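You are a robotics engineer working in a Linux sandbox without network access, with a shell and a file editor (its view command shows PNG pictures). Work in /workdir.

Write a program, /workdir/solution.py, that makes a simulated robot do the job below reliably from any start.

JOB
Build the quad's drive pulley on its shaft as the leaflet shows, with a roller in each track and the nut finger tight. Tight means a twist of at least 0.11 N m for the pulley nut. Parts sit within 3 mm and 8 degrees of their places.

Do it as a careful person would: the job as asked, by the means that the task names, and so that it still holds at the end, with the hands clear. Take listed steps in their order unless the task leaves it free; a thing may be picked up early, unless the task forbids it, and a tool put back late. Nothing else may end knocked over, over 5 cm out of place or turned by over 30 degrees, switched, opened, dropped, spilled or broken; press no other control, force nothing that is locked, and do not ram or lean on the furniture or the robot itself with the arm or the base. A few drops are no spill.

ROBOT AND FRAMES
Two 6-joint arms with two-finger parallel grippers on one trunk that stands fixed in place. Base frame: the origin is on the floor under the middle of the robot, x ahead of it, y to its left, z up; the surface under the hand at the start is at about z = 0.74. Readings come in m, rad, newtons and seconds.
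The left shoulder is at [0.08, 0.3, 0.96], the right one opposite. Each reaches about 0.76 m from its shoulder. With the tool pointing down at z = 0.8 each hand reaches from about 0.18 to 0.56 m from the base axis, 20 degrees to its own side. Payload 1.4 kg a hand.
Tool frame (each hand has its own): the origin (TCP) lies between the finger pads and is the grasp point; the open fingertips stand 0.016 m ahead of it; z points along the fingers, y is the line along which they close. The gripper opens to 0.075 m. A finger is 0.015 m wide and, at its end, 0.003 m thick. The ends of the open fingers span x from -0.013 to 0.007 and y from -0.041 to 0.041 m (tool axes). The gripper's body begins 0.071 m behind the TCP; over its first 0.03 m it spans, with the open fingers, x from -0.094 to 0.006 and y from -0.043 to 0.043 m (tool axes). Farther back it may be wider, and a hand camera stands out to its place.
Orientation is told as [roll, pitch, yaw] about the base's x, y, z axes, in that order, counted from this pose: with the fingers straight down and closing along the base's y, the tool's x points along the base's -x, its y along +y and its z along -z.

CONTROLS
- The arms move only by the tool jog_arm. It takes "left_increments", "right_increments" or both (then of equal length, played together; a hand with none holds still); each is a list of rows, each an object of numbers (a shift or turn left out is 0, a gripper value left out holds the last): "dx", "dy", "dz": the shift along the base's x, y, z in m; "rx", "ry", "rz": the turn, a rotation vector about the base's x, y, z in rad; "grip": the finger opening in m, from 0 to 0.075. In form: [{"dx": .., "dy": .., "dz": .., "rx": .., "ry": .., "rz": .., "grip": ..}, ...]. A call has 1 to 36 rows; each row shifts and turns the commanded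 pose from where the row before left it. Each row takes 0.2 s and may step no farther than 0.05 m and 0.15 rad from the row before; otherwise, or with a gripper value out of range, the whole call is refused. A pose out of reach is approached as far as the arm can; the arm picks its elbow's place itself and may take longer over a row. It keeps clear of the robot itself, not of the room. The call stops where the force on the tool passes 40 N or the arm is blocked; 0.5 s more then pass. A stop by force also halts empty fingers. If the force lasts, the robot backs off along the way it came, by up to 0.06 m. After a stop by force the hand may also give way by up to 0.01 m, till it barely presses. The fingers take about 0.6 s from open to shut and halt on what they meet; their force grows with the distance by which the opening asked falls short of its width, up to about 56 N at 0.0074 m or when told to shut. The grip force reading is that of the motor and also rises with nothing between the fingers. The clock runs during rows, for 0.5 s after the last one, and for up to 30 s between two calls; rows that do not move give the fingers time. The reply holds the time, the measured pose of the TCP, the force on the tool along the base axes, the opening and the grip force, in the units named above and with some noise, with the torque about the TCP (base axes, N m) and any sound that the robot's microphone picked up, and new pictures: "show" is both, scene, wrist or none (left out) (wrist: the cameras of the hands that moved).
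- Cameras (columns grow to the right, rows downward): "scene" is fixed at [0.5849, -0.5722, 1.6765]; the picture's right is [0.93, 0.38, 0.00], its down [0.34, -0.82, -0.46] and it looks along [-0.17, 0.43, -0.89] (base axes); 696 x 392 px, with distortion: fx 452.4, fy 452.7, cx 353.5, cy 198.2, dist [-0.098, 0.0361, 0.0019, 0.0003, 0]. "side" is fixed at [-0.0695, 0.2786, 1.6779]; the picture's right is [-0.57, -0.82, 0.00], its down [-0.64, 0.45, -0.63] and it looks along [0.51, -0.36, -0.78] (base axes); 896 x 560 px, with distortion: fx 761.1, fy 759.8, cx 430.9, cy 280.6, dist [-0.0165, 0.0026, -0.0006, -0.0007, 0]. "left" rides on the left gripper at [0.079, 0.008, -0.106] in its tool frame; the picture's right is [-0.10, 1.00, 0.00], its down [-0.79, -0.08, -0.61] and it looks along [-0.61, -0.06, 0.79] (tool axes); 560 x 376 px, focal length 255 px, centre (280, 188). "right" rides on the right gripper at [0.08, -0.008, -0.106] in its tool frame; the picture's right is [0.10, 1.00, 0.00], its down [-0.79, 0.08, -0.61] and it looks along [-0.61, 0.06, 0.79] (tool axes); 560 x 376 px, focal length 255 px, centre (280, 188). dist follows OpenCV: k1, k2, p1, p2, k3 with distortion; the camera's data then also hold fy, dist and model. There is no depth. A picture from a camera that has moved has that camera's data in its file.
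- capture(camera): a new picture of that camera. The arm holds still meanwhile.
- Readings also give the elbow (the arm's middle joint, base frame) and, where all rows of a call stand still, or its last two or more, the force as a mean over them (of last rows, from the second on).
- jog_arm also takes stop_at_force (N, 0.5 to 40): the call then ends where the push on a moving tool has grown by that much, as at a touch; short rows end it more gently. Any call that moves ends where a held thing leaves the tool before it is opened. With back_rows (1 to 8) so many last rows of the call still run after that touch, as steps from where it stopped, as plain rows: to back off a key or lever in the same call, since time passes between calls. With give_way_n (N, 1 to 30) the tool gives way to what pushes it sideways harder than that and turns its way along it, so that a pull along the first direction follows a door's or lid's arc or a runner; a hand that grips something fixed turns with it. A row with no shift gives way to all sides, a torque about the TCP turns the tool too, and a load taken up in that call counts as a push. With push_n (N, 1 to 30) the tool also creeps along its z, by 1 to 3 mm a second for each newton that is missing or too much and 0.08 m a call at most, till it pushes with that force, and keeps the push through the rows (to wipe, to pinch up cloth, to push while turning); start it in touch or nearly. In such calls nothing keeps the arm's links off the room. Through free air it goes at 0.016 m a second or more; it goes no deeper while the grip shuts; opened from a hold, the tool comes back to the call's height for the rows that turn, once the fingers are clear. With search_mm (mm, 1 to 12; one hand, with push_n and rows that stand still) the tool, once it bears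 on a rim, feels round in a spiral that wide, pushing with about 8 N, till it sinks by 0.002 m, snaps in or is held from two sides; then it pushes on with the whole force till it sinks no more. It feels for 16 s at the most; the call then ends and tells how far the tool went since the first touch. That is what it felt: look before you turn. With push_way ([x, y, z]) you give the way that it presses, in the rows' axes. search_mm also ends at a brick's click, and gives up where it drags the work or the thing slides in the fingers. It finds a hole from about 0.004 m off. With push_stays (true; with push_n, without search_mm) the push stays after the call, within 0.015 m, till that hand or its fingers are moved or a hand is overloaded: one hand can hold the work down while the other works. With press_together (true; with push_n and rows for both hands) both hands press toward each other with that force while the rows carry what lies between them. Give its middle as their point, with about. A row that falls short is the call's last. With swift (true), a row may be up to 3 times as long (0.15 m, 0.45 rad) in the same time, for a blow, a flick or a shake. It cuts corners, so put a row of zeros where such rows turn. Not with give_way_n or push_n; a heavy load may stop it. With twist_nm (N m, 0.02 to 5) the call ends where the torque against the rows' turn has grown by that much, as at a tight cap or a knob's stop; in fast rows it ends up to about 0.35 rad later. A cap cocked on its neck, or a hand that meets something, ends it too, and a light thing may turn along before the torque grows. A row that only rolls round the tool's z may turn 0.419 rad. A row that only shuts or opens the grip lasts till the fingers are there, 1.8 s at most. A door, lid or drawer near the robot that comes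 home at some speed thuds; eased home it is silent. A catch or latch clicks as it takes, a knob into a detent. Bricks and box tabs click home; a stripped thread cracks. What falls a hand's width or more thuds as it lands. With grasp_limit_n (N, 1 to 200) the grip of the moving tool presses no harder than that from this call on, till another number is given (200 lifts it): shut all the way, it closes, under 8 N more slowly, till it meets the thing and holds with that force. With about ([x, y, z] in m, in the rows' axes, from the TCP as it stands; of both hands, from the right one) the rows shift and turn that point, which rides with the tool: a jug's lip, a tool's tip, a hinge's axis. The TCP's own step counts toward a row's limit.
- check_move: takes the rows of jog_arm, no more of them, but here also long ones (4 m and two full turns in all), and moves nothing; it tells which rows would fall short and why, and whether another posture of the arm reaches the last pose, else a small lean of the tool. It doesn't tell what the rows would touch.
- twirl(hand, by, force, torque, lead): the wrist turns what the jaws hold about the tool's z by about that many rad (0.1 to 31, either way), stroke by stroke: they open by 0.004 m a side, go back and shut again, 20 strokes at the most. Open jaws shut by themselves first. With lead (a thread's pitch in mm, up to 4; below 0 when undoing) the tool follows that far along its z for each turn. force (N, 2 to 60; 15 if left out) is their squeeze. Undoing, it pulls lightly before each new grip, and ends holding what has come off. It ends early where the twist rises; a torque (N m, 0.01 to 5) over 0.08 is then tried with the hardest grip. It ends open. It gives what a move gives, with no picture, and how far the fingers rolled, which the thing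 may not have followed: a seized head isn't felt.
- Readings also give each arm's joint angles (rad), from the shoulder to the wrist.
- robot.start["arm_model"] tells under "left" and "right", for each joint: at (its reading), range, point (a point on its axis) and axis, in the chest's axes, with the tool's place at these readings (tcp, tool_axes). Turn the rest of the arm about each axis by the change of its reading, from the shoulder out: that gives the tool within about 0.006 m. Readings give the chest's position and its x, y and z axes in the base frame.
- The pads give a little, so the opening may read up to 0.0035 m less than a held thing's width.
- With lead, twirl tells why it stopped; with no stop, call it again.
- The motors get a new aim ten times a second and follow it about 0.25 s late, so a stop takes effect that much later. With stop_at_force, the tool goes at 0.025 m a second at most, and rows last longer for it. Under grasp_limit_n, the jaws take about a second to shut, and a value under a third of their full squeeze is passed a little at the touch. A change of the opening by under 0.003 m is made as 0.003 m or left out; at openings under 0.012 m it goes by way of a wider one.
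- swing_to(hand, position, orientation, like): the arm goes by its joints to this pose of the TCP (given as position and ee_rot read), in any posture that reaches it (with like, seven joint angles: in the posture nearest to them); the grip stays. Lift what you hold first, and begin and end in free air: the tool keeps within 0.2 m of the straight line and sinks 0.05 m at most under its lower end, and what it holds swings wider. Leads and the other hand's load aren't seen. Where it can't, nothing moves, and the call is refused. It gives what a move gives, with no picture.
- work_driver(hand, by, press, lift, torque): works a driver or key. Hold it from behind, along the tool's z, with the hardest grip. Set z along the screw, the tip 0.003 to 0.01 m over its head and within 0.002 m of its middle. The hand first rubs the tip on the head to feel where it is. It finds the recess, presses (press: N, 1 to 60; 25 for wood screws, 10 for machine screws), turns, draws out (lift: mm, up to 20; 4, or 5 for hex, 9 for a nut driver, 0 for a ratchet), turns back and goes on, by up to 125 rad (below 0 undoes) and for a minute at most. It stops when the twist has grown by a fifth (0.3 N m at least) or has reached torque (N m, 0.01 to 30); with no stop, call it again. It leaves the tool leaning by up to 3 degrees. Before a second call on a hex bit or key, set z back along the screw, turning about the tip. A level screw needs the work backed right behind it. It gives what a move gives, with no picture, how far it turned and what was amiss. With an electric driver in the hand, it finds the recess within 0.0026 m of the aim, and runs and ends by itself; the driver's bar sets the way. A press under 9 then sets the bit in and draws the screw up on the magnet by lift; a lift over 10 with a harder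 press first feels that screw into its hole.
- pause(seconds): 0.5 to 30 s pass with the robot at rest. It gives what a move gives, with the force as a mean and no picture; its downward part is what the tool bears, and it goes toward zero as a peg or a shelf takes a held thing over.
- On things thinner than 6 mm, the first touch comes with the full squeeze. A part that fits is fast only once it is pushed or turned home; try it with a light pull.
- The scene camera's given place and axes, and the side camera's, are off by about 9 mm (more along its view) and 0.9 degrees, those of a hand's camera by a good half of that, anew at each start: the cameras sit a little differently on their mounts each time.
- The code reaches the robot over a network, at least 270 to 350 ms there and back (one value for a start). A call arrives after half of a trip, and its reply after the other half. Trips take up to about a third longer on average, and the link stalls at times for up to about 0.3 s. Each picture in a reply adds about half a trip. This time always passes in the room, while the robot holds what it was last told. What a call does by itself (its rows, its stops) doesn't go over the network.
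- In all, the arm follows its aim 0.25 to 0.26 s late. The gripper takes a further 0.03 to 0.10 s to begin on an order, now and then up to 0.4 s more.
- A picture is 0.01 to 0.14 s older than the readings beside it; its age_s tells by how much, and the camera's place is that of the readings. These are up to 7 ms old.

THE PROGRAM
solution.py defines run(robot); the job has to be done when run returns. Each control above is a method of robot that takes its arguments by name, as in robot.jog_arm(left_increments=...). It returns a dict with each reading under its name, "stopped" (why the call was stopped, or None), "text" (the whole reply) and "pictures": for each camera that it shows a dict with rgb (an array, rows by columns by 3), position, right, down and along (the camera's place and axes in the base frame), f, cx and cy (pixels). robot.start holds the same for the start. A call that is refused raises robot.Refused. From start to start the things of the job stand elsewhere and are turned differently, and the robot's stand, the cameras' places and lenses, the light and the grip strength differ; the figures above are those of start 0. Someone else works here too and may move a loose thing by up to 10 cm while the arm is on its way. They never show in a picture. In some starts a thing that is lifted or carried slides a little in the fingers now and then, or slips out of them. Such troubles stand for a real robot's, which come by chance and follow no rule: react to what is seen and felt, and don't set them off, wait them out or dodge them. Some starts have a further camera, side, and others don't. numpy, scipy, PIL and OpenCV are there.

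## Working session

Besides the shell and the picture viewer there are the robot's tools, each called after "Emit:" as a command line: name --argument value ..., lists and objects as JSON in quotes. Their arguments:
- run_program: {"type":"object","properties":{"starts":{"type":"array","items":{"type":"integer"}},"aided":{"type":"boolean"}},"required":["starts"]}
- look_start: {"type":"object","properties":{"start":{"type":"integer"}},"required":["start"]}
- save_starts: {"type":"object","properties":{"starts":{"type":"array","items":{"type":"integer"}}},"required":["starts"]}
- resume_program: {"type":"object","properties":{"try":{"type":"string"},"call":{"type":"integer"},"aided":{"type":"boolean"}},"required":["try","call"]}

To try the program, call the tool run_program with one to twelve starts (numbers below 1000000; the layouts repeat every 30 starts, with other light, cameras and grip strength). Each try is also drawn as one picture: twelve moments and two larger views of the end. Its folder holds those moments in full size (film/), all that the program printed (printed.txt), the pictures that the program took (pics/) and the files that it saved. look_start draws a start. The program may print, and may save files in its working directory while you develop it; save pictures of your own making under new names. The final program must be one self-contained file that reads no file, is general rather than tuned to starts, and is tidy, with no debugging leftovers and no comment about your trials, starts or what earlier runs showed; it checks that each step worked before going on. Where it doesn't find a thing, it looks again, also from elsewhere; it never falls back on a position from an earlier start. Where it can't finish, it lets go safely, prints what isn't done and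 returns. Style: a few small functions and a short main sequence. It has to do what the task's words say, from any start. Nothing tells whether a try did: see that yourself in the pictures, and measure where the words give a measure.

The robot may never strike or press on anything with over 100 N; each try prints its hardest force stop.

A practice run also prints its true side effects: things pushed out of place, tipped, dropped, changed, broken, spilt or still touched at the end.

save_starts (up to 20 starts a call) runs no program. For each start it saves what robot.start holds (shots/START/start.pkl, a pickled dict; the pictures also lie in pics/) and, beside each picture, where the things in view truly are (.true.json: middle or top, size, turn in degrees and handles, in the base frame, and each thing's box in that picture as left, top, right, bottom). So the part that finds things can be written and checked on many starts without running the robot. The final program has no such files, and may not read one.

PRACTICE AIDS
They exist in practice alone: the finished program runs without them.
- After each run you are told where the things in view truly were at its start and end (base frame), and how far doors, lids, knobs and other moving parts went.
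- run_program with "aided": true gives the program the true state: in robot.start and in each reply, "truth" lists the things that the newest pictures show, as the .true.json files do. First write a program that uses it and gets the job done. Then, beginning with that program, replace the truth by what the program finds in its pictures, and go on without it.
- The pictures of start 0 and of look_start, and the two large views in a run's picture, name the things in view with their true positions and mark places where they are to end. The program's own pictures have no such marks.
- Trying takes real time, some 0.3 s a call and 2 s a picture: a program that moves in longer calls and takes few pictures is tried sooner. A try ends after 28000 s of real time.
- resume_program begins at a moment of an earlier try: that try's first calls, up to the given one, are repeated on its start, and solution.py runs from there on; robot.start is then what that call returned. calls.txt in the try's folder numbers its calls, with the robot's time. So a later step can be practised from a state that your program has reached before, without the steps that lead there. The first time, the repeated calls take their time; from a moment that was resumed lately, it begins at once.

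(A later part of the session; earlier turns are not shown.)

```bash
cd /workdir; mkdir -p tmp; cat > tmp/m.py <<'E'
import cv2, numpy as np, json, glob, pickle
ims=[cv2.imread(f'shots/{i}/pics/000_scene.png') for i in range(30)]
print([im.shape for im in ims])
for k in range(5):
    a=[cv2.resize(im,(696,392)) for im in ims[k*6:k*6+6]]
    for j,im in enumerate(a): cv2.putText(im,str(k*6+j),(10,30),0,1,(0,0,255),2)
    cv2.imwrite(f'tmp/m{k}.png',np.vstack([np.hstack(a[0:2]),np.hstack(a[2:4]),np.hstack(a[4:6])]))
for i in range(40):
    d=pickle.load(open(f'shots/{i}/start.pkl','rb'))
    t=json.load(open(f'shots/{i}/pics/000_scene.true.json'))['things']
    print(i,list(d['pictures']),d['chest position'],d['left_position'],d['right_position'],np.round(d['pictures']['scene']['position'],2))
    print('    ',' | '.join(f"{x['name'].split()[-1] if x['name'].startswith('pulley') else x['name'][:4]} {x['centre']} {x['yaw']:.0f}" for x in t if not x['name'].startswith('roller')))
    print('    ',[(x['centre'],x['yaw']) for x in t if x['name'].startswith('roller')][::5], len(t), {x['name']:x['size'] for x in t}.values())
im=cv2.imread('shots/0/pics/000_side.png')
cv2.imwrite('tmp/leaf.png',cv2.resize(im[60:370,20:390],None,fx=4,fy=4,interpolation=cv2.INTER_CUBIC))
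E
python3 tmp/m.py
```

```text
[(392, 696, 3), (392, 696, 3), (392, 696, 3), (392, 696, 3), (392, 696, 3), (392, 696, 3), (392, 696, 3), (392, 696, 3), (392, 696, 3), (392, 696, 3), (392, 696, 3), (392, 696, 3), (392, 696, 3), (392, 696, 3), (392, 696, 3), (392, 696, 3), (392, 696, 3), (392, 696, 3), (392, 696, 3), (392, 696, 3), (392, 696, 3), (392, 696, 3), (392, 696, 3), (392, 696, 3), (392, 696, 3), (392, 696, 3), (392, 696, 3), (392, 696, 3), (392, 696, 3), (392, 696, 3)]
0 ['scene', 'right', 'left', 'side'] [0.0, 0.0, 0.9599] [0.306, 0.3012, 1.0178] [0.2641, -0.3339, 1.0198] [ 0.58 -0.57  1.68]
     finn [0.262, -0.067, 0.755] 99 | sleeve [0.431, 0.247, 0.76] -31 | slid [0.494, 0.05, 0.759] 72 | ramp [0.591, -0.316, 0.752] 152 | washer [0.418, -0.397, 0.758] -90 | nut [0.418, -0.453, 0.761] -90
     [([0.405, -0.231, 0.757], 0.0), ([0.449, -0.319, 0.757], 0.0)] 12 dict_values([[0.11, 0.11, 0.03], [0.024, 0.024, 0.04], [0.11, 0.11, 0.038], [0.018, 0.018, 0.014], [0.088, 0.088, 0.025], [0.028, 0.028, 0.004], [0.019, 0.022, 0.01]])
1 ['scene', 'right', 'left', 'side'] [-0.0001, 0.0001, 0.96] [0.2659, 0.0591, 1.0207] [0.2475, -0.4807, 1.0177] [0.15 1.08 1.61]
     finn [0.487, 0.387, 0.755] 43 | sleeve [0.387, 0.062, 0.76] -26 | slid [0.601, 0.017, 0.759] -89 | ramp [0.605, -0.347, 0.752] -19 | washer [0.468, -0.297, 0.758] -90 | nut [0.469, -0.353, 0.761] -92
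     [([0.455, -0.131, 0.757], 0.0), ([0.499, -0.219, 0.757], 0.0)] 12 dict_values([[0.11, 0.11, 0.03], [0.024, 0.024, 0.04], [0.11, 0.11, 0.038], [0.018, 0.018, 0.014], [0.088, 0.088, 0.025], [0.028, 0.028, 0.004], [0.019, 0.022, 0.01]])
2 ['scene', 'right', 'left', 'side'] [0.0001, 0.0001, 0.96] [0.258, 0.0922, 1.0201] [0.2313, -0.4919, 1.0197] [0.16 0.76 1.54]
     finn [0.639, -0.136, 0.755] -179 | sleeve [0.497, 0.347, 0.76] 107 | slid [0.554, 0.189, 0.759] 57 | ramp [0.33, 0.007, 0.752] 114 | washer [0.468, -0.297, 0.758] -90 | nut [0.463, -0.335, 0.757] -90
     [([0.455, -0.131, 0.757], 0.0), ([0.499, -0.219, 0.757], 0.0)] 12 dict_values([[0.11, 0.11, 0.03], [0.024, 0.024, 0.04], [0.11, 0.11, 0.038], [0.018, 0.018, 0.014], [0.088, 0.088, 0.025], [0.028, 0.028, 0.004], [0.019, 0.022, 0.01]])
3 ['scene', 'right', 'left', 'side'] [0.0001, 0.0001, 0.9599] [0.255, 0.0976, 1.0192] [0.2702, -0.4524, 1.0174] [0.13 0.86 1.14]
     finn [0.415, 0.244, 0.755] -78 | sleeve [0.528, 0.213, 0.76] -10 | slid [0.629, 0.261, 0.759] 177 | ramp [0.356, -0.016, 0.752] 157 | washer [0.468, -0.247, 0.758] -90 | nut [0.474, -0.286, 0.757] -87
     [([0.455, -0.081, 0.757], 0.0), ([0.499, -0.169, 0.757], 0.0)] 12 dict_values([[0.11, 0.11, 0.03], [0.024, 0.024, 0.04], [0.11, 0.11, 0.038], [0.018, 0.018, 0.014], [0.088, 0.088, 0.025], [0.028, 0.028, 0.004], [0.019, 0.022, 0.01]])
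4 ['scene', 'right', 'left', 'side'] [0.0002, -0.0001, 0.9601] [0.2879, 0.1677, 1.02] [0.2713, -0.4477, 1.0168] [ 0.51 -0.79  1.59]
     finn [0.341, 0.144, 0.755] 167 | sleeve [0.581, 0.346, 0.76] 115 | slid [0.614, 0.235, 0.759] -114 | ramp [0.642, -0.013, 0.752] -32 | washer [0.468, -0.197, 0.758] -90 | nut [0.468, -0.253, 0.761] -90
     [([0.455, -0.031, 0.757], 0.0), ([0.499, -0.119, 0.757], 0.0)] 12 dict_values([[0.11, 0.11, 0.03], [0.024, 0.024, 0.04], [0.11, 0.11, 0.038], [0.018, 0.018, 0.014], [0.088, 0.088, 0.025], [0.028, 0.028, 0.004], [0.019, 0.022, 0.01]])
5 ['scene', 'right', 'left', 'side'] [-0.0001, 0.0, 0.9598] [0.2642, 0.0644, 1.0208] [0.2462, -0.4814, 1.0175] [ 0.26 -0.69  1.59]
     finn [0.397, 0.192, 0.755] 145 | sleeve [0.596, 0.209, 0.76] -164 | slid [0.512, 0.361, 0.759] -3 | ramp [0.671, -0.167, 0.752] 134 | washer [0.468, -0.297, 0.758] -90 | nut [0.468, -0.353, 0.761] -90
     [([0.455, -0.131, 0.757], 0.0), ([0.499, -0.219, 0.757], 0.0)] 12 dict_values([[0.11, 0.11, 0.03], [0.024, 0.024, 0.04], [0.11, 0.11, 0.038], [0.018, 0.018, 0.014], [0.088, 0.088, 0.025], [0.028, 0.028, 0.004], [0.019, 0.022, 0.01]])
6 ['scene', 'right', 'left', 'side'] [0.0001, -0.0002, 0.9599] [0.3063, 0.3, 1.0191] [0.3066, -0.2488, 1.0194] [ 0.67 -0.77  1.42]
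     finn [0.399, 0.243, 0.755] 167 | sleeve [0.378, -0.044, 0.76] -9 | slid [0.662, -0.177, 0.759] 86 | ramp [0.346, -0.189, 0.752] -160 | washer [0.468, -0.397, 0.758] -90 | nut [0.468, -0.452, 0.761] -83 | leaflet [0.681, 0.141, 0.873] -83
     [([0.455, -0.231, 0.757], 0.0), ([0.499, -0.319, 0.757], 0.0)] 13 dict_values([[0.11, 0.11, 0.03], [0.024, 0.024, 0.04], [0.11, 0.11, 0.038], [0.018, 0.018, 0.014], [0.088, 0.088, 0.025], [0.028, 0.028, 0.004], [0.019, 0.022, 0.01], [0.42, 0.193, 0.265]])
7 ['scene', 'right', 'left', 'side'] [-0.0, -0.0001, 0.96] [0.2508, 0.1095, 1.0199] [0.2726, -0.4469, 1.0177] [0.2  0.63 1.67]
     finn [0.433, 0.385, 0.755] -130 | sleeve [0.59, 0.4, 0.76] 38 | slid [0.51, 0.221, 0.759] -111 | ramp [0.616, -0.089, 0.752] 178 | washer [0.468, -0.247, 0.758] -90 | nut [0.469, -0.304, 0.761] -85
     [([0.455, -0.081, 0.757], 0.0), ([0.499, -0.169, 0.757], 0.0)] 12 dict_values([[0.11, 0.11, 0.03], [0.024, 0.024, 0.04], [0.11, 0.11, 0.038], [0.018, 0.018, 0.014], [0.088, 0.088, 0.025], [0.028, 0.028, 0.004], [0.019, 0.022, 0.01]])
8 ['scene', 'right', 'left', 'side'] [-0.0, -0.0001, 0.9601] [0.3064, 0.2999, 1.0193] [0.2221, -0.502, 1.0183] [ 0.68 -0.83  1.53]
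     finn [0.332, -0.054, 0.755] -121 | sleeve [0.511, 0.282, 0.76] 141 | slid [0.607, 0.053, 0.759] -176 | ramp [0.631, -0.215, 0.752] 56 | washer [0.468, -0.297, 0.758] -90 | nut [0.467, -0.352, 0.761] -84
     [([0.455, -0.131, 0.757], 0.0), ([0.499, -0.219, 0.757], 0.0)] 12 dict_values([[0.11, 0.11, 0.03], [0.024, 0.024, 0.04], [0.11, 0.11, 0.038], [0.018, 0.018, 0.014], [0.088, 0.088, 0.025], [0.028, 0.028, 0.004], [0.019, 0.022, 0.01]])
9 ['scene', 'right', 'left', 'side'] [-0.0002, 0.0, 0.9599] [0.256, 0.0976, 1.0197] [0.2513, -0.4801, 1.0184] [ 0.21 -0.    1.85]
     finn [0.531, 0.203, 0.755] -110 | sleeve [0.473, 0.388, 0.76] 88 | slid [0.638, 0.053, 0.759] 5 | ramp [0.628, -0.134, 0.752] -102 | washer [0.468, -0.297, 0.758] -90 | nut [0.467, -0.337, 0.757] -88
     [([0.455, -0.131, 0.757], 0.0), ([0.499, -0.219, 0.757], 0.0)] 12 dict_values([[0.11, 0.11, 0.03], [0.024, 0.024, 0.04], [0.11, 0.11, 0.038], [0.018, 0.018, 0.014], [0.088, 0.088, 0.025], [0.028, 0.028, 0.004], [0.019, 0.022, 0.01]])
10 ['scene', 'right', 'left', 'side'] [-0.0, -0.0, 0.9598] [0.2784, 0.0443, 1.0202] [0.3198, -0.2328, 1.0195] [ 0.7  -0.46  1.72]
     finn [0.632, 0.023, 0.755] -5 | sleeve [0.304, 0.275, 0.76] 99 | slid [0.544, 0.31, 0.759] 171 | ramp [0.653, -0.269, 0.752] -130 | washer [0.468, -0.297, 0.758] -90 | nut [0.47, -0.353, 0.761] -91
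     [([0.455, -0.131, 0.757], 0.0), ([0.499, -0.219, 0.757], 0.0)] 12 dict_values([[0.11, 0.11, 0.03], [0.024, 0.024, 0.04], [0.11, 0.11, 0.038], [0.018, 0.018, 0.014], [0.088, 0.088, 0.025], [0.028, 0.028, 0.004], [0.019, 0.022, 0.01]])
11 ['scene', 'right', 'left', 'side'] [0.0, 0.0001, 0.9602] [0.2574, 0.0898, 1.0204] [0.2981, -0.1469, 1.019] [0.14 0.8  1.48]
     finn [0.393, 0.219, 0.755] 93 | sleeve [0.49, 0.296, 0.76] -160 | slid [0.327, 0.037, 0.759] -145 | ramp [0.674, -0.087, 0.752] -18 | washer [0.468, -0.247, 0.758] -90 | nut [0.468, -0.303, 0.761] -90
     [([0.455, -0.081, 0.757], 0.0), ([0.499, -0.169, 0.757], 0.0)] 12 dict_values([[0.11, 0.11, 0.03], [0.024, 0.024, 0.04], [0.11, 0.11, 0.038], [0.018, 0.018, 0.014], [0.088, 0.088, 0.025], [0.028, 0.028, 0.004], [0.019, 0.022, 0.01]])
12 ['scene', 'right', 'left', 'side'] [0.0001, -0.0001, 0.9601] [0.3043, 0.1369, 1.0204] [0.2789, -0.4406, 1.0172] [ 0.5  -0.7   1.62]
     finn [0.456, 0.228, 0.755] -45 | sleeve [0.413, 0.383, 0.76] 54 | slid [0.31, 0.041, 0.759] -91 | ramp [0.658, 0.162, 0.752] 150 | washer [0.468, -0.247, 0.758] -90 | nut [0.47, -0.288, 0.757] -96
     [([0.455, -0.081, 0.757], 0.0), ([0.499, -0.169, 0.757], 0.0)] 12 dict_values([[0.11, 0.11, 0.03], [0.024, 0.024, 0.04], [0.11, 0.11, 0.038], [0.018, 0.018, 0.014], [0.088, 0.088, 0.025], [0.028, 0.028, 0.004], [0.019, 0.022, 0.01]])
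13 ['scene', 'right', 'left', 'side'] [0.0001, 0.0002, 0.9599] [0.2635, 0.0744, 1.02] [0.2455, -0.4771, 1.0172] [ 0.25 -0.95  1.13]
     finn [0.438, 0.253, 0.755] -161 | sleeve [0.531, 0.141, 0.76] -132 | slid [0.653, 0.12, 0.759] -105 | ramp [0.385, -0.049, 0.752] 67 | washer [0.518, -0.347, 0.758] -90 | nut [0.518, -0.403, 0.761] -90
     [([0.505, -0.181, 0.757], 0.0), ([0.549, -0.269, 0.757], 0.0)] 12 dict_values([[0.11, 0.11, 0.03], [0.024, 0.024, 0.04], [0.11, 0.11, 0.038], [0.018, 0.018, 0.014], [0.088, 0.088, 0.025], [0.028, 0.028, 0.004], [0.019, 0.022, 0.01]])
14 ['scene', 'right', 'left', 'side'] [0.0001, 0.0, 0.96] [0.3072, 0.3, 1.0201] [0.2939, -0.2637, 1.0197] [ 0.14 -0.73  1.47]
     finn [0.436, 0.087, 0.755] -109 | sleeve [0.682, -0.117, 0.76] 114 | slid [0.566, 0.298, 0.759] -69 | ramp [0.742, -0.309, 0.752] 151 | washer [0.518, -0.397, 0.758] -90 | nut [0.518, -0.453, 0.761] -90
     [([0.505, -0.231, 0.757], 0.0), ([0.549, -0.319, 0.757], 0.0)] 12 dict_values([[0.11, 0.11, 0.03], [0.024, 0.024, 0.04], [0.11, 0.11, 0.038], [0.018, 0.018, 0.014], [0.088, 0.088, 0.025], [0.028, 0.028, 0.004], [0.019, 0.022, 0.01]])
15 ['scene', 'right', 'left', 'side'] [-0.0, 0.0001, 0.96] [0.2695, 0.0507, 1.0194] [0.2379, -0.4903, 1.0182] [ 0.35 -0.8   1.54]
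     finn [0.444, 0.232, 0.755] 92 | sleeve [0.48, 0.073, 0.76] -13 | slid [0.431, -0.065, 0.759] 40 | ramp [0.745, -0.216, 0.752] -33 | washer [0.518, -0.347, 0.758] -90 | nut [0.518, -0.403, 0.761] -90
     [([0.505, -0.181, 0.757], 0.0), ([0.549, -0.269, 0.757], 0.0)] 12 dict_values([[0.11, 0.11, 0.03], [0.024, 0.024, 0.04], [0.11, 0.11, 0.038], [0.018, 0.018, 0.014], [0.088, 0.088, 0.025], [0.028, 0.028, 0.004], [0.019, 0.022, 0.01]])
16 ['scene', 'right', 'left', 'side'] [0.0001, 0.0001, 0.96] [0.2652, 0.0772, 1.0254] [0.2533, -0.47, 1.0228] [ 0.78 -0.65  1.6 ]
     finn [0.37, 0.206, 0.755] 146 | sleeve [0.609, 0.33, 0.76] -104 | slid [0.56, 0.175, 0.759] 175 | ramp [0.703, -0.051, 0.752] -63 | washer [0.468, -0.297, 0.758] -90 | nut [0.468, -0.353, 0.761] -90
     [([0.455, -0.131, 0.757], 0.0), ([0.499, -0.219, 0.757], 0.0)] 12 dict_values([[0.11, 0.11, 0.03], [0.024, 0.024, 0.04], [0.11, 0.11, 0.038], [0.018, 0.018, 0.014], [0.088, 0.088, 0.025], [0.028, 0.028, 0.004], [0.019, 0.022, 0.01]])
17 ['scene', 'right', 'left', 'side'] [0.0001, -0.0, 0.96] [0.2588, 0.0854, 1.0203] [0.2529, -0.476, 1.0183] [ 0.67 -0.68  1.59]
     finn [0.327, 0.176, 0.755] 145 | sleeve [0.544, 0.145, 0.76] 18 | slid [0.522, 0.36, 0.759] -175 | ramp [0.343, -0.04, 0.752] 121 | washer [0.468, -0.297, 0.758] -90 | nut [0.468, -0.353, 0.761] -90
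     [([0.455, -0.131, 0.757], 0.0), ([0.499, -0.219, 0.757], 0.0)] 12 dict_values([[0.11, 0.11, 0.03], [0.024, 0.024, 0.04], [0.11, 0.11, 0.038], [0.018, 0.018, 0.014], [0.088, 0.088, 0.025], [0.028, 0.028, 0.004], [0.019, 0.022, 0.01]])
18 ['scene', 'right', 'left', 'side'] [-0.0001, -0.0001, 0.9599] [0.2988, 0.1537, 1.0209] [0.2674, -0.452, 1.0173] [ 0.66 -0.74  1.58]
     finn [0.376, 0.176, 0.755] 18 | sleeve [0.469, 0.287, 0.76] 40 | slid [0.637, 0.262, 0.759] -83 | ramp [0.622, 0.05, 0.752] 171 | washer [0.468, -0.247, 0.758] -90 | nut [0.468, -0.303, 0.761] -90
     [([0.455, -0.081, 0.757], 0.0), ([0.499, -0.169, 0.757], 0.0)] 12 dict_values([[0.11, 0.11, 0.03], [0.024, 0.024, 0.04], [0.11, 0.11, 0.038], [0.018, 0.018, 0.014], [0.088, 0.088, 0.025], [0.028, 0.028, 0.004], [0.019, 0.022, 0.01]])
19 ['scene', 'right', 'left', 'side'] [0.0001, 0.0001, 0.96] [0.2515, 0.1071, 1.02] [0.265, -0.4581, 1.0174] [-0.09  0.8   1.2 ]
     finn [0.462, 0.38, 0.755] 160 | sleeve [0.526, 0.253, 0.76] -74 | slid [0.629, 0.17, 0.759] -6 | ramp [0.444, -0.364, 0.752] 146 | washer [0.468, -0.197, 0.758] -90 | nut [0.467, -0.254, 0.761] -99
     [([0.455, -0.031, 0.757], 0.0), ([0.499, -0.119, 0.757], 0.0)] 12 dict_values([[0.11, 0.11, 0.03], [0.024, 0.024, 0.04], [0.11, 0.11, 0.038], [0.018, 0.018, 0.014], [0.088, 0.088, 0.025], [0.028, 0.028, 0.004], [0.019, 0.022, 0.01]])
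20 ['scene', 'right', 'left', 'side'] [-0.0001, -0.0, 0.9601] [0.3001, 0.1481, 1.0198] [0.2635, -0.4579, 1.018] [0.2  0.8  1.41]
     finn [0.374, 0.155, 0.755] -116 | sleeve [0.545, 0.179, 0.76] -122 | slid [0.491, 0.406, 0.759] -146 | ramp [0.397, -0.002, 0.752] -12 | washer [0.518, -0.247, 0.758] -90 | nut [0.519, -0.287, 0.757] -102
     [([0.505, -0.081, 0.757], 0.0), ([0.549, -0.169, 0.757], 0.0)] 12 dict_values([[0.11, 0.11, 0.03], [0.024, 0.024, 0.04], [0.11, 0.11, 0.038], [0.018, 0.018, 0.014], [0.088, 0.088, 0.025], [0.028, 0.028, 0.004], [0.019, 0.022, 0.01]])
21 ['scene', 'right', 'left', 'side'] [0.0001, -0.0, 0.9602] [0.2575, 0.0912, 1.02] [0.2646, -0.4578, 1.0178] [0.21 0.91 1.23]
     finn [0.346, 0.099, 0.755] -63 | sleeve [0.342, 0.263, 0.76] -167 | slid [0.602, 0.294, 0.759] -177 | ramp [0.629, 0.065, 0.752] -150 | washer [0.468, -0.247, 0.758] -90 | nut [0.468, -0.286, 0.757] -92
     [([0.455, -0.081, 0.757], 0.0), ([0.499, -0.169, 0.757], 0.0)] 12 dict_values([[0.11, 0.11, 0.03], [0.024, 0.024, 0.04], [0.11, 0.11, 0.038], [0.018, 0.018, 0.014], [0.088, 0.088, 0.025], [0.028, 0.028, 0.004], [0.019, 0.022, 0.01]])
22 ['scene', 'right', 'left', 'side'] [0.0003, -0.0001, 0.96] [0.2698, 0.0556, 1.0204] [0.2339, -0.4927, 1.0183] [ 0.05 -0.97  1.14]
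     finn [0.39, 0.091, 0.755] 177 | sleeve [0.545, 0.126, 0.76] -116 | slid [0.676, 0.032, 0.759] 73 | ramp [0.363, -0.049, 0.752] 166 | washer [0.518, -0.347, 0.758] -90 | nut [0.518, -0.403, 0.761] -90
     [([0.505, -0.181, 0.757], 0.0), ([0.549, -0.269, 0.757], 0.0)] 12 dict_values([[0.11, 0.11, 0.03], [0.024, 0.024, 0.04], [0.11, 0.11, 0.038], [0.018, 0.018, 0.014], [0.088, 0.088, 0.025], [0.028, 0.028, 0.004], [0.019, 0.022, 0.01]])
23 ['scene', 'right', 'left', 'side'] [-0.0, 0.0, 0.96] [0.2502, 0.1074, 1.02] [0.2628, -0.4607, 1.0166] [0.19 0.66 1.62]
     finn [0.588, 0.342, 0.755] 93 | sleeve [0.486, 0.124, 0.76] 3 | slid [0.6, 0.164, 0.759] 177 | ramp [0.41, -0.058, 0.752] 42 | washer [0.518, -0.297, 0.758] -90 | nut [0.518, -0.353, 0.761] -90
     [([0.505, -0.131, 0.757], 0.0), ([0.549, -0.219, 0.757], 0.0)] 12 dict_values([[0.11, 0.11, 0.03], [0.024, 0.024, 0.04], [0.11, 0.11, 0.038], [0.018, 0.018, 0.014], [0.088, 0.088, 0.025], [0.028, 0.028, 0.004], [0.019, 0.022, 0.01]])
24 ['scene', 'right', 'left', 'side'] [-0.0002, 0.0001, 0.9602] [0.2868, 0.172, 1.0198] [0.2707, -0.4493, 1.0175] [0.18 0.84 1.45]
     finn [0.491, 0.257, 0.755] -94 | sleeve [0.397, 0.066, 0.76] 150 | slid [0.461, 0.404, 0.759] -84 | ramp [0.603, -0.143, 0.752] 74 | washer [0.468, -0.197, 0.758] -90 | nut [0.46, -0.235, 0.756] -93
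     [([0.455, -0.031, 0.757], 0.0), ([0.499, -0.119, 0.757], 0.0)] 12 dict_values([[0.11, 0.11, 0.03], [0.024, 0.024, 0.04], [0.11, 0.11, 0.038], [0.018, 0.018, 0.014], [0.088, 0.088, 0.025], [0.028, 0.028, 0.004], [0.019, 0.022, 0.01]])
25 ['scene', 'right', 'left', 'side'] [0.0003, 0.0, 0.9601] [0.3044, 0.1402, 1.0199] [0.3019, -0.141, 1.0192] [ 0.17 -0.64  1.6 ]
     finn [0.45, 0.298, 0.755] -33 | sleeve [0.455, 0.114, 0.76] 172 | slid [0.611, 0.153, 0.759] -85 | ramp [0.334, -0.162, 0.752] -48 | washer [0.468, -0.297, 0.758] -90 | nut [0.468, -0.353, 0.761] -90
     [([0.455, -0.131, 0.757], 0.0), ([0.499, -0.219, 0.757], 0.0)] 12 dict_values([[0.11, 0.11, 0.03], [0.024, 0.024, 0.04], [0.11, 0.11, 0.038], [0.018, 0.018, 0.014], [0.088, 0.088, 0.025], [0.028, 0.028, 0.004], [0.019, 0.022, 0.01]])
26 ['scene', 'right', 'left', 'side'] [0.0001, -0.0, 0.9601] [0.2636, 0.0708, 1.0204] [0.224, -0.4995, 1.0202] [ 0.29 -0.01  1.87]
     finn [0.506, 0.131, 0.755] 107 | sleeve [0.385, -0.087, 0.76] 123 | slid [0.454, 0.292, 0.759] -32 | ramp [0.676, -0.264, 0.752] 121 | washer [0.468, -0.347, 0.758] -90 | nut [0.468, -0.403, 0.761] -90
     [([0.455, -0.181, 0.757], 0.0), ([0.499, -0.269, 0.757], 0.0)] 12 dict_values([[0.11, 0.11, 0.03], [0.024, 0.024, 0.04], [0.11, 0.11, 0.038], [0.018, 0.018, 0.014], [0.088, 0.088, 0.025], [0.028, 0.028, 0.004], [0.019, 0.022, 0.01]])
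27 ['scene', 'right', 'left', 'side'] [-0.0001, 0.0, 0.96] [0.2859, 0.1743, 1.0198] [0.2789, -0.4349, 1.0159] [ 0.62 -0.71  1.59]
     finn [0.609, 0.254, 0.755] -163 | sleeve [0.298, 0.154, 0.76] -24 | slid [0.568, 0.422, 0.759] 140 | ramp [0.669, 0.061, 0.752] 136 | washer [0.468, -0.197, 0.758] -90 | nut [0.468, -0.253, 0.761] -90
     [([0.455, -0.031, 0.757], 0.0), ([0.499, -0.119, 0.757], 0.0)] 12 dict_values([[0.11, 0.11, 0.03], [0.024, 0.024, 0.04], [0.11, 0.11, 0.038], [0.018, 0.018, 0.014], [0.088, 0.088, 0.025], [0.028, 0.028, 0.004], [0.019, 0.022, 0.01]])
28 ['scene', 'right', 'left', 'side'] [0.0001, 0.0, 0.96] [0.2977, 0.1523, 1.0199] [0.2753, -0.4413, 1.0172] [ 0.71 -0.67  1.65]
     finn [0.418, 0.306, 0.755] 4 | sleeve [0.545, 0.288, 0.76] 8 | slid [0.634, 0.241, 0.759] -88 | ramp [0.373, 0.02, 0.752] 151 | washer [0.468, -0.247, 0.758] -90 | nut [0.468, -0.303, 0.761] -90
     [([0.455, -0.081, 0.757], 0.0), ([0.499, -0.169, 0.757], 0.0)] 12 dict_values([[0.11, 0.11, 0.03], [0.024, 0.024, 0.04], [0.11, 0.11, 0.038], [0.018, 0.018, 0.014], [0.088, 0.088, 0.025], [0.028, 0.028, 0.004], [0.019, 0.022, 0.01]])
29 ['scene', 'right', 'left', 'side'] [0.0001, -0.0, 0.9599] [0.307, 0.2997, 1.0186] [0.2313, -0.4966, 1.0184] [ 0.36 -0.77  1.56]
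     finn [0.489, 0.256, 0.755] 64 | sleeve [0.544, 0.119, 0.76] -37 | slid [0.655, -0.161, 0.759] -22 | ramp [0.73, -0.342, 0.752] -140 | washer [0.518, -0.347, 0.758] -90 | nut [0.518, -0.403, 0.761] -90
     [([0.505, -0.181, 0.757], 0.0), ([0.549, -0.269, 0.757], 0.0)] 12 dict_values([[0.11, 0.11, 0.03], [0.024, 0.024, 0.04], [0.11, 0.11, 0.038], [0.018, 0.018, 0.014], [0.088, 0.088, 0.025], [0.028, 0.028, 0.004], [0.019, 0.022, 0.01]])
30 ['scene', 'right', 'left', 'side'] [-0.0, -0.0, 0.9599] [0.3049, 0.2984, 1.0176] [0.242, -0.3113, 1.0195] [ 0.05 -0.78  1.46]
     finn [0.262, -0.067, 0.755] 99 | sleeve [0.431, 0.247, 0.76] -31 | slid [0.494, 0.05, 0.759] 72 | ramp [0.591, -0.316, 0.752] 152 | washer [0.418, -0.397, 0.758] -90 | nut [0.418, -0.453, 0.761] -90
     [([0.405, -0.231, 0.757], 0.0), ([0.449, -0.319, 0.757], 0.0)] 12 dict_values([[0.11, 0.11, 0.03], [0.024, 0.024, 0.04], [0.11, 0.11, 0.038], [0.018, 0.018, 0.014], [0.088, 0.088, 0.025], [0.028, 0.028, 0.004], [0.019, 0.022, 0.01]])
31 ['scene', 'right', 'left', 'side'] [-0.0001, 0.0001, 0.96] [0.2587, 0.0854, 1.0197] [0.2475, -0.4809, 1.0175] [ 0.52 -0.67  1.66]
     finn [0.487, 0.387, 0.755] 43 | sleeve [0.387, 0.062, 0.76] -26 | slid [0.601, 0.017, 0.759] -89 | ramp [0.605, -0.347, 0.752] -19 | washer [0.468, -0.297, 0.758] -90 | nut [0.469, -0.353, 0.761] -92
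     [([0.455, -0.131, 0.757], 0.0), ([0.499, -0.219, 0.757], 0.0)] 12 dict_values([[0.11, 0.11, 0.03], [0.024, 0.024, 0.04], [0.11, 0.11, 0.038], [0.018, 0.018, 0.014], [0.088, 0.088, 0.025], [0.028, 0.028, 0.004], [0.019, 0.022, 0.01]])
32 ['scene', 'right', 'left', 'side'] [-0.0001, 0.0001, 0.96] [0.2647, 0.0643, 1.0208] [0.2336, -0.4933, 1.0188] [0.26 0.68 1.66]
     finn [0.639, -0.136, 0.755] -179 | sleeve [0.497, 0.347, 0.76] 107 | slid [0.554, 0.189, 0.759] 57 | ramp [0.33, 0.007, 0.752] 114 | washer [0.468, -0.297, 0.758] -90 | nut [0.463, -0.335, 0.757] -90
     [([0.455, -0.131, 0.757], 0.0), ([0.499, -0.219, 0.757], 0.0)] 12 dict_values([[0.11, 0.11, 0.03], [0.024, 0.024, 0.04], [0.11, 0.11, 0.038], [0.018, 0.018, 0.014], [0.088, 0.088, 0.025], [0.028, 0.028, 0.004], [0.019, 0.022, 0.01]])
33 ['scene', 'right', 'left', 'side'] [0.0002, -0.0001, 0.9599] [0.2937, 0.1549, 1.0201] [0.2692, -0.4514, 1.0174] [ 0.66 -0.64  1.7 ]
     finn [0.415, 0.244, 0.755] -78 | sleeve [0.528, 0.213, 0.76] -10 | slid [0.629, 0.261, 0.759] 177 | ramp [0.356, -0.016, 0.752] 157 | washer [0.468, -0.247, 0.758] -90 | nut [0.474, -0.286, 0.757] -87
     [([0.455, -0.081, 0.757], 0.0), ([0.499, -0.169, 0.757], 0.0)] 12 dict_values([[0.11, 0.11, 0.03], [0.024, 0.024, 0.04], [0.11, 0.11, 0.038], [0.018, 0.018, 0.014], [0.088, 0.088, 0.025], [0.028, 0.028, 0.004], [0.019, 0.022, 0.01]])
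34 ['scene', 'right', 'left', 'side'] [0.0001, 0.0001, 0.9601] [0.2855, 0.1715, 1.02] [0.2726, -0.4487, 1.0177] [ 0.62 -0.72  1.64]
     finn [0.341, 0.144, 0.755] 167 | sleeve [0.58, 0.346, 0.76] 115 | slid [0.614, 0.235, 0.759] -114 | ramp [0.642, -0.013, 0.752] -32 | washer [0.468, -0.197, 0.758] -90 | nut [0.468, -0.253, 0.761] -90
     [([0.455, -0.031, 0.757], 0.0), ([0.499, -0.119, 0.757], 0.0)] 12 dict_values([[0.11, 0.11, 0.03], [0.024, 0.024, 0.04], [0.11, 0.11, 0.038], [0.018, 0.018, 0.014], [0.088, 0.088, 0.025], [0.028, 0.028, 0.004], [0.019, 0.022, 0.01]])
35 ['scene', 'right', 'left', 'side'] [0.0001, -0.0001, 0.9599] [0.252, 0.1036, 1.0201] [0.2441, -0.4784, 1.017] [ 0.66 -0.71  1.55]
     finn [0.397, 0.192, 0.755] 145 | sleeve [0.596, 0.209, 0.76] -164 | slid [0.512, 0.361, 0.759] -3 | ramp [0.671, -0.166, 0.752] 134 | washer [0.468, -0.297, 0.758] -90 | nut [0.468, -0.353, 0.761] -90
     [([0.455, -0.131, 0.757], 0.0), ([0.499, -0.219, 0.757], 0.0)] 12 dict_values([[0.11, 0.11, 0.03], [0.024, 0.024, 0.04], [0.11, 0.11, 0.038], [0.018, 0.018, 0.014], [0.088, 0.088, 0.025], [0.028, 0.028, 0.004], [0.019, 0.022, 0.01]])
36 ['scene', 'right', 'left', 'side'] [-0.0, 0.0, 0.96] [0.3062, 0.3015, 1.0183] [0.2208, -0.5035, 1.0179] [ 0.8  -0.78  1.38]
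     finn [0.399, 0.243, 0.755] 167 | sleeve [0.378, -0.044, 0.76] -9 | slid [0.662, -0.177, 0.759] 86 | ramp [0.346, -0.189, 0.752] -160 | washer [0.468, -0.397, 0.758] -90 | nut [0.468, -0.452, 0.761] -83 | leaflet [0.681, 0.141, 0.873] -83
     [([0.455, -0.231, 0.757], 0.0), ([0.499, -0.319, 0.757], 0.0)] 13 dict_values([[0.11, 0.11, 0.03], [0.024, 0.024, 0.04], [0.11, 0.11, 0.038], [0.018, 0.018, 0.014], [0.088, 0.088, 0.025], [0.028, 0.028, 0.004], [0.019, 0.022, 0.01], [0.42, 0.193, 0.265]])
37 ['scene', 'right', 'left', 'side'] [-0.0001, -0.0001, 0.9599] [0.2811, 0.1816, 1.0199] [0.2728, -0.4476, 1.0176] [ 0.45 -0.8   1.5 ]
     finn [0.433, 0.385, 0.755] -130 | sleeve [0.59, 0.4, 0.76] 38 | slid [0.51, 0.221, 0.759] -111 | ramp [0.616, -0.089, 0.752] 178 | washer [0.468, -0.247, 0.758] -90 | nut [0.469, -0.304, 0.761] -85
     [([0.455, -0.081, 0.757], 0.0), ([0.499, -0.169, 0.757], 0.0)] 12 dict_values([[0.11, 0.11, 0.03], [0.024, 0.024, 0.04], [0.11, 0.11, 0.038], [0.018, 0.018, 0.014], [0.088, 0.088, 0.025], [0.028, 0.028, 0.004], [0.019, 0.022, 0.01]])
38 ['scene', 'right', 'left', 'side'] [0.0, -0.0, 0.96] [0.3064, 0.2981, 1.0195] [0.3195, -0.2318, 1.0195] [ 0.79 -0.47  1.69]
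     finn [0.332, -0.054, 0.755] -121 | sleeve [0.511, 0.282, 0.76] 141 | slid [0.607, 0.053, 0.759] -176 | ramp [0.631, -0.215, 0.752] 56 | washer [0.468, -0.297, 0.758] -90 | nut [0.467, -0.352, 0.761] -84
     [([0.455, -0.131, 0.757], 0.0), ([0.499, -0.219, 0.757], 0.0)] 12 dict_values([[0.11, 0.11, 0.03], [0.024, 0.024, 0.04], [0.11, 0.11, 0.038], [0.018, 0.018, 0.014], [0.088, 0.088, 0.025], [0.028, 0.028, 0.004], [0.019, 0.022, 0.01]])
39 ['scene', 'right', 'left', 'side'] [0.0, 0.0, 0.9599] [0.2583, 0.0859, 1.0197] [0.2509, -0.4792, 1.0181] [0.19 0.04 1.84]
     finn [0.531, 0.203, 0.755] -110 | sleeve [0.473, 0.388, 0.76] 88 | slid [0.638, 0.053, 0.759] 5 | ramp [0.628, -0.134, 0.752] -102 | washer [0.468, -0.297, 0.758] -90 | nut [0.467, -0.337, 0.757] -88
     [([0.455, -0.131, 0.757], 0.0), ([0.499, -0.219, 0.757], 0.0)] 12 dict_values([[0.11, 0.11, 0.03], [0.024, 0.024, 0.04], [0.11, 0.11, 0.038], [0.018, 0.018, 0.014], [0.088, 0.088, 0.025], [0.028, 0.028, 0.004], [0.019, 0.022, 0.01]])
```

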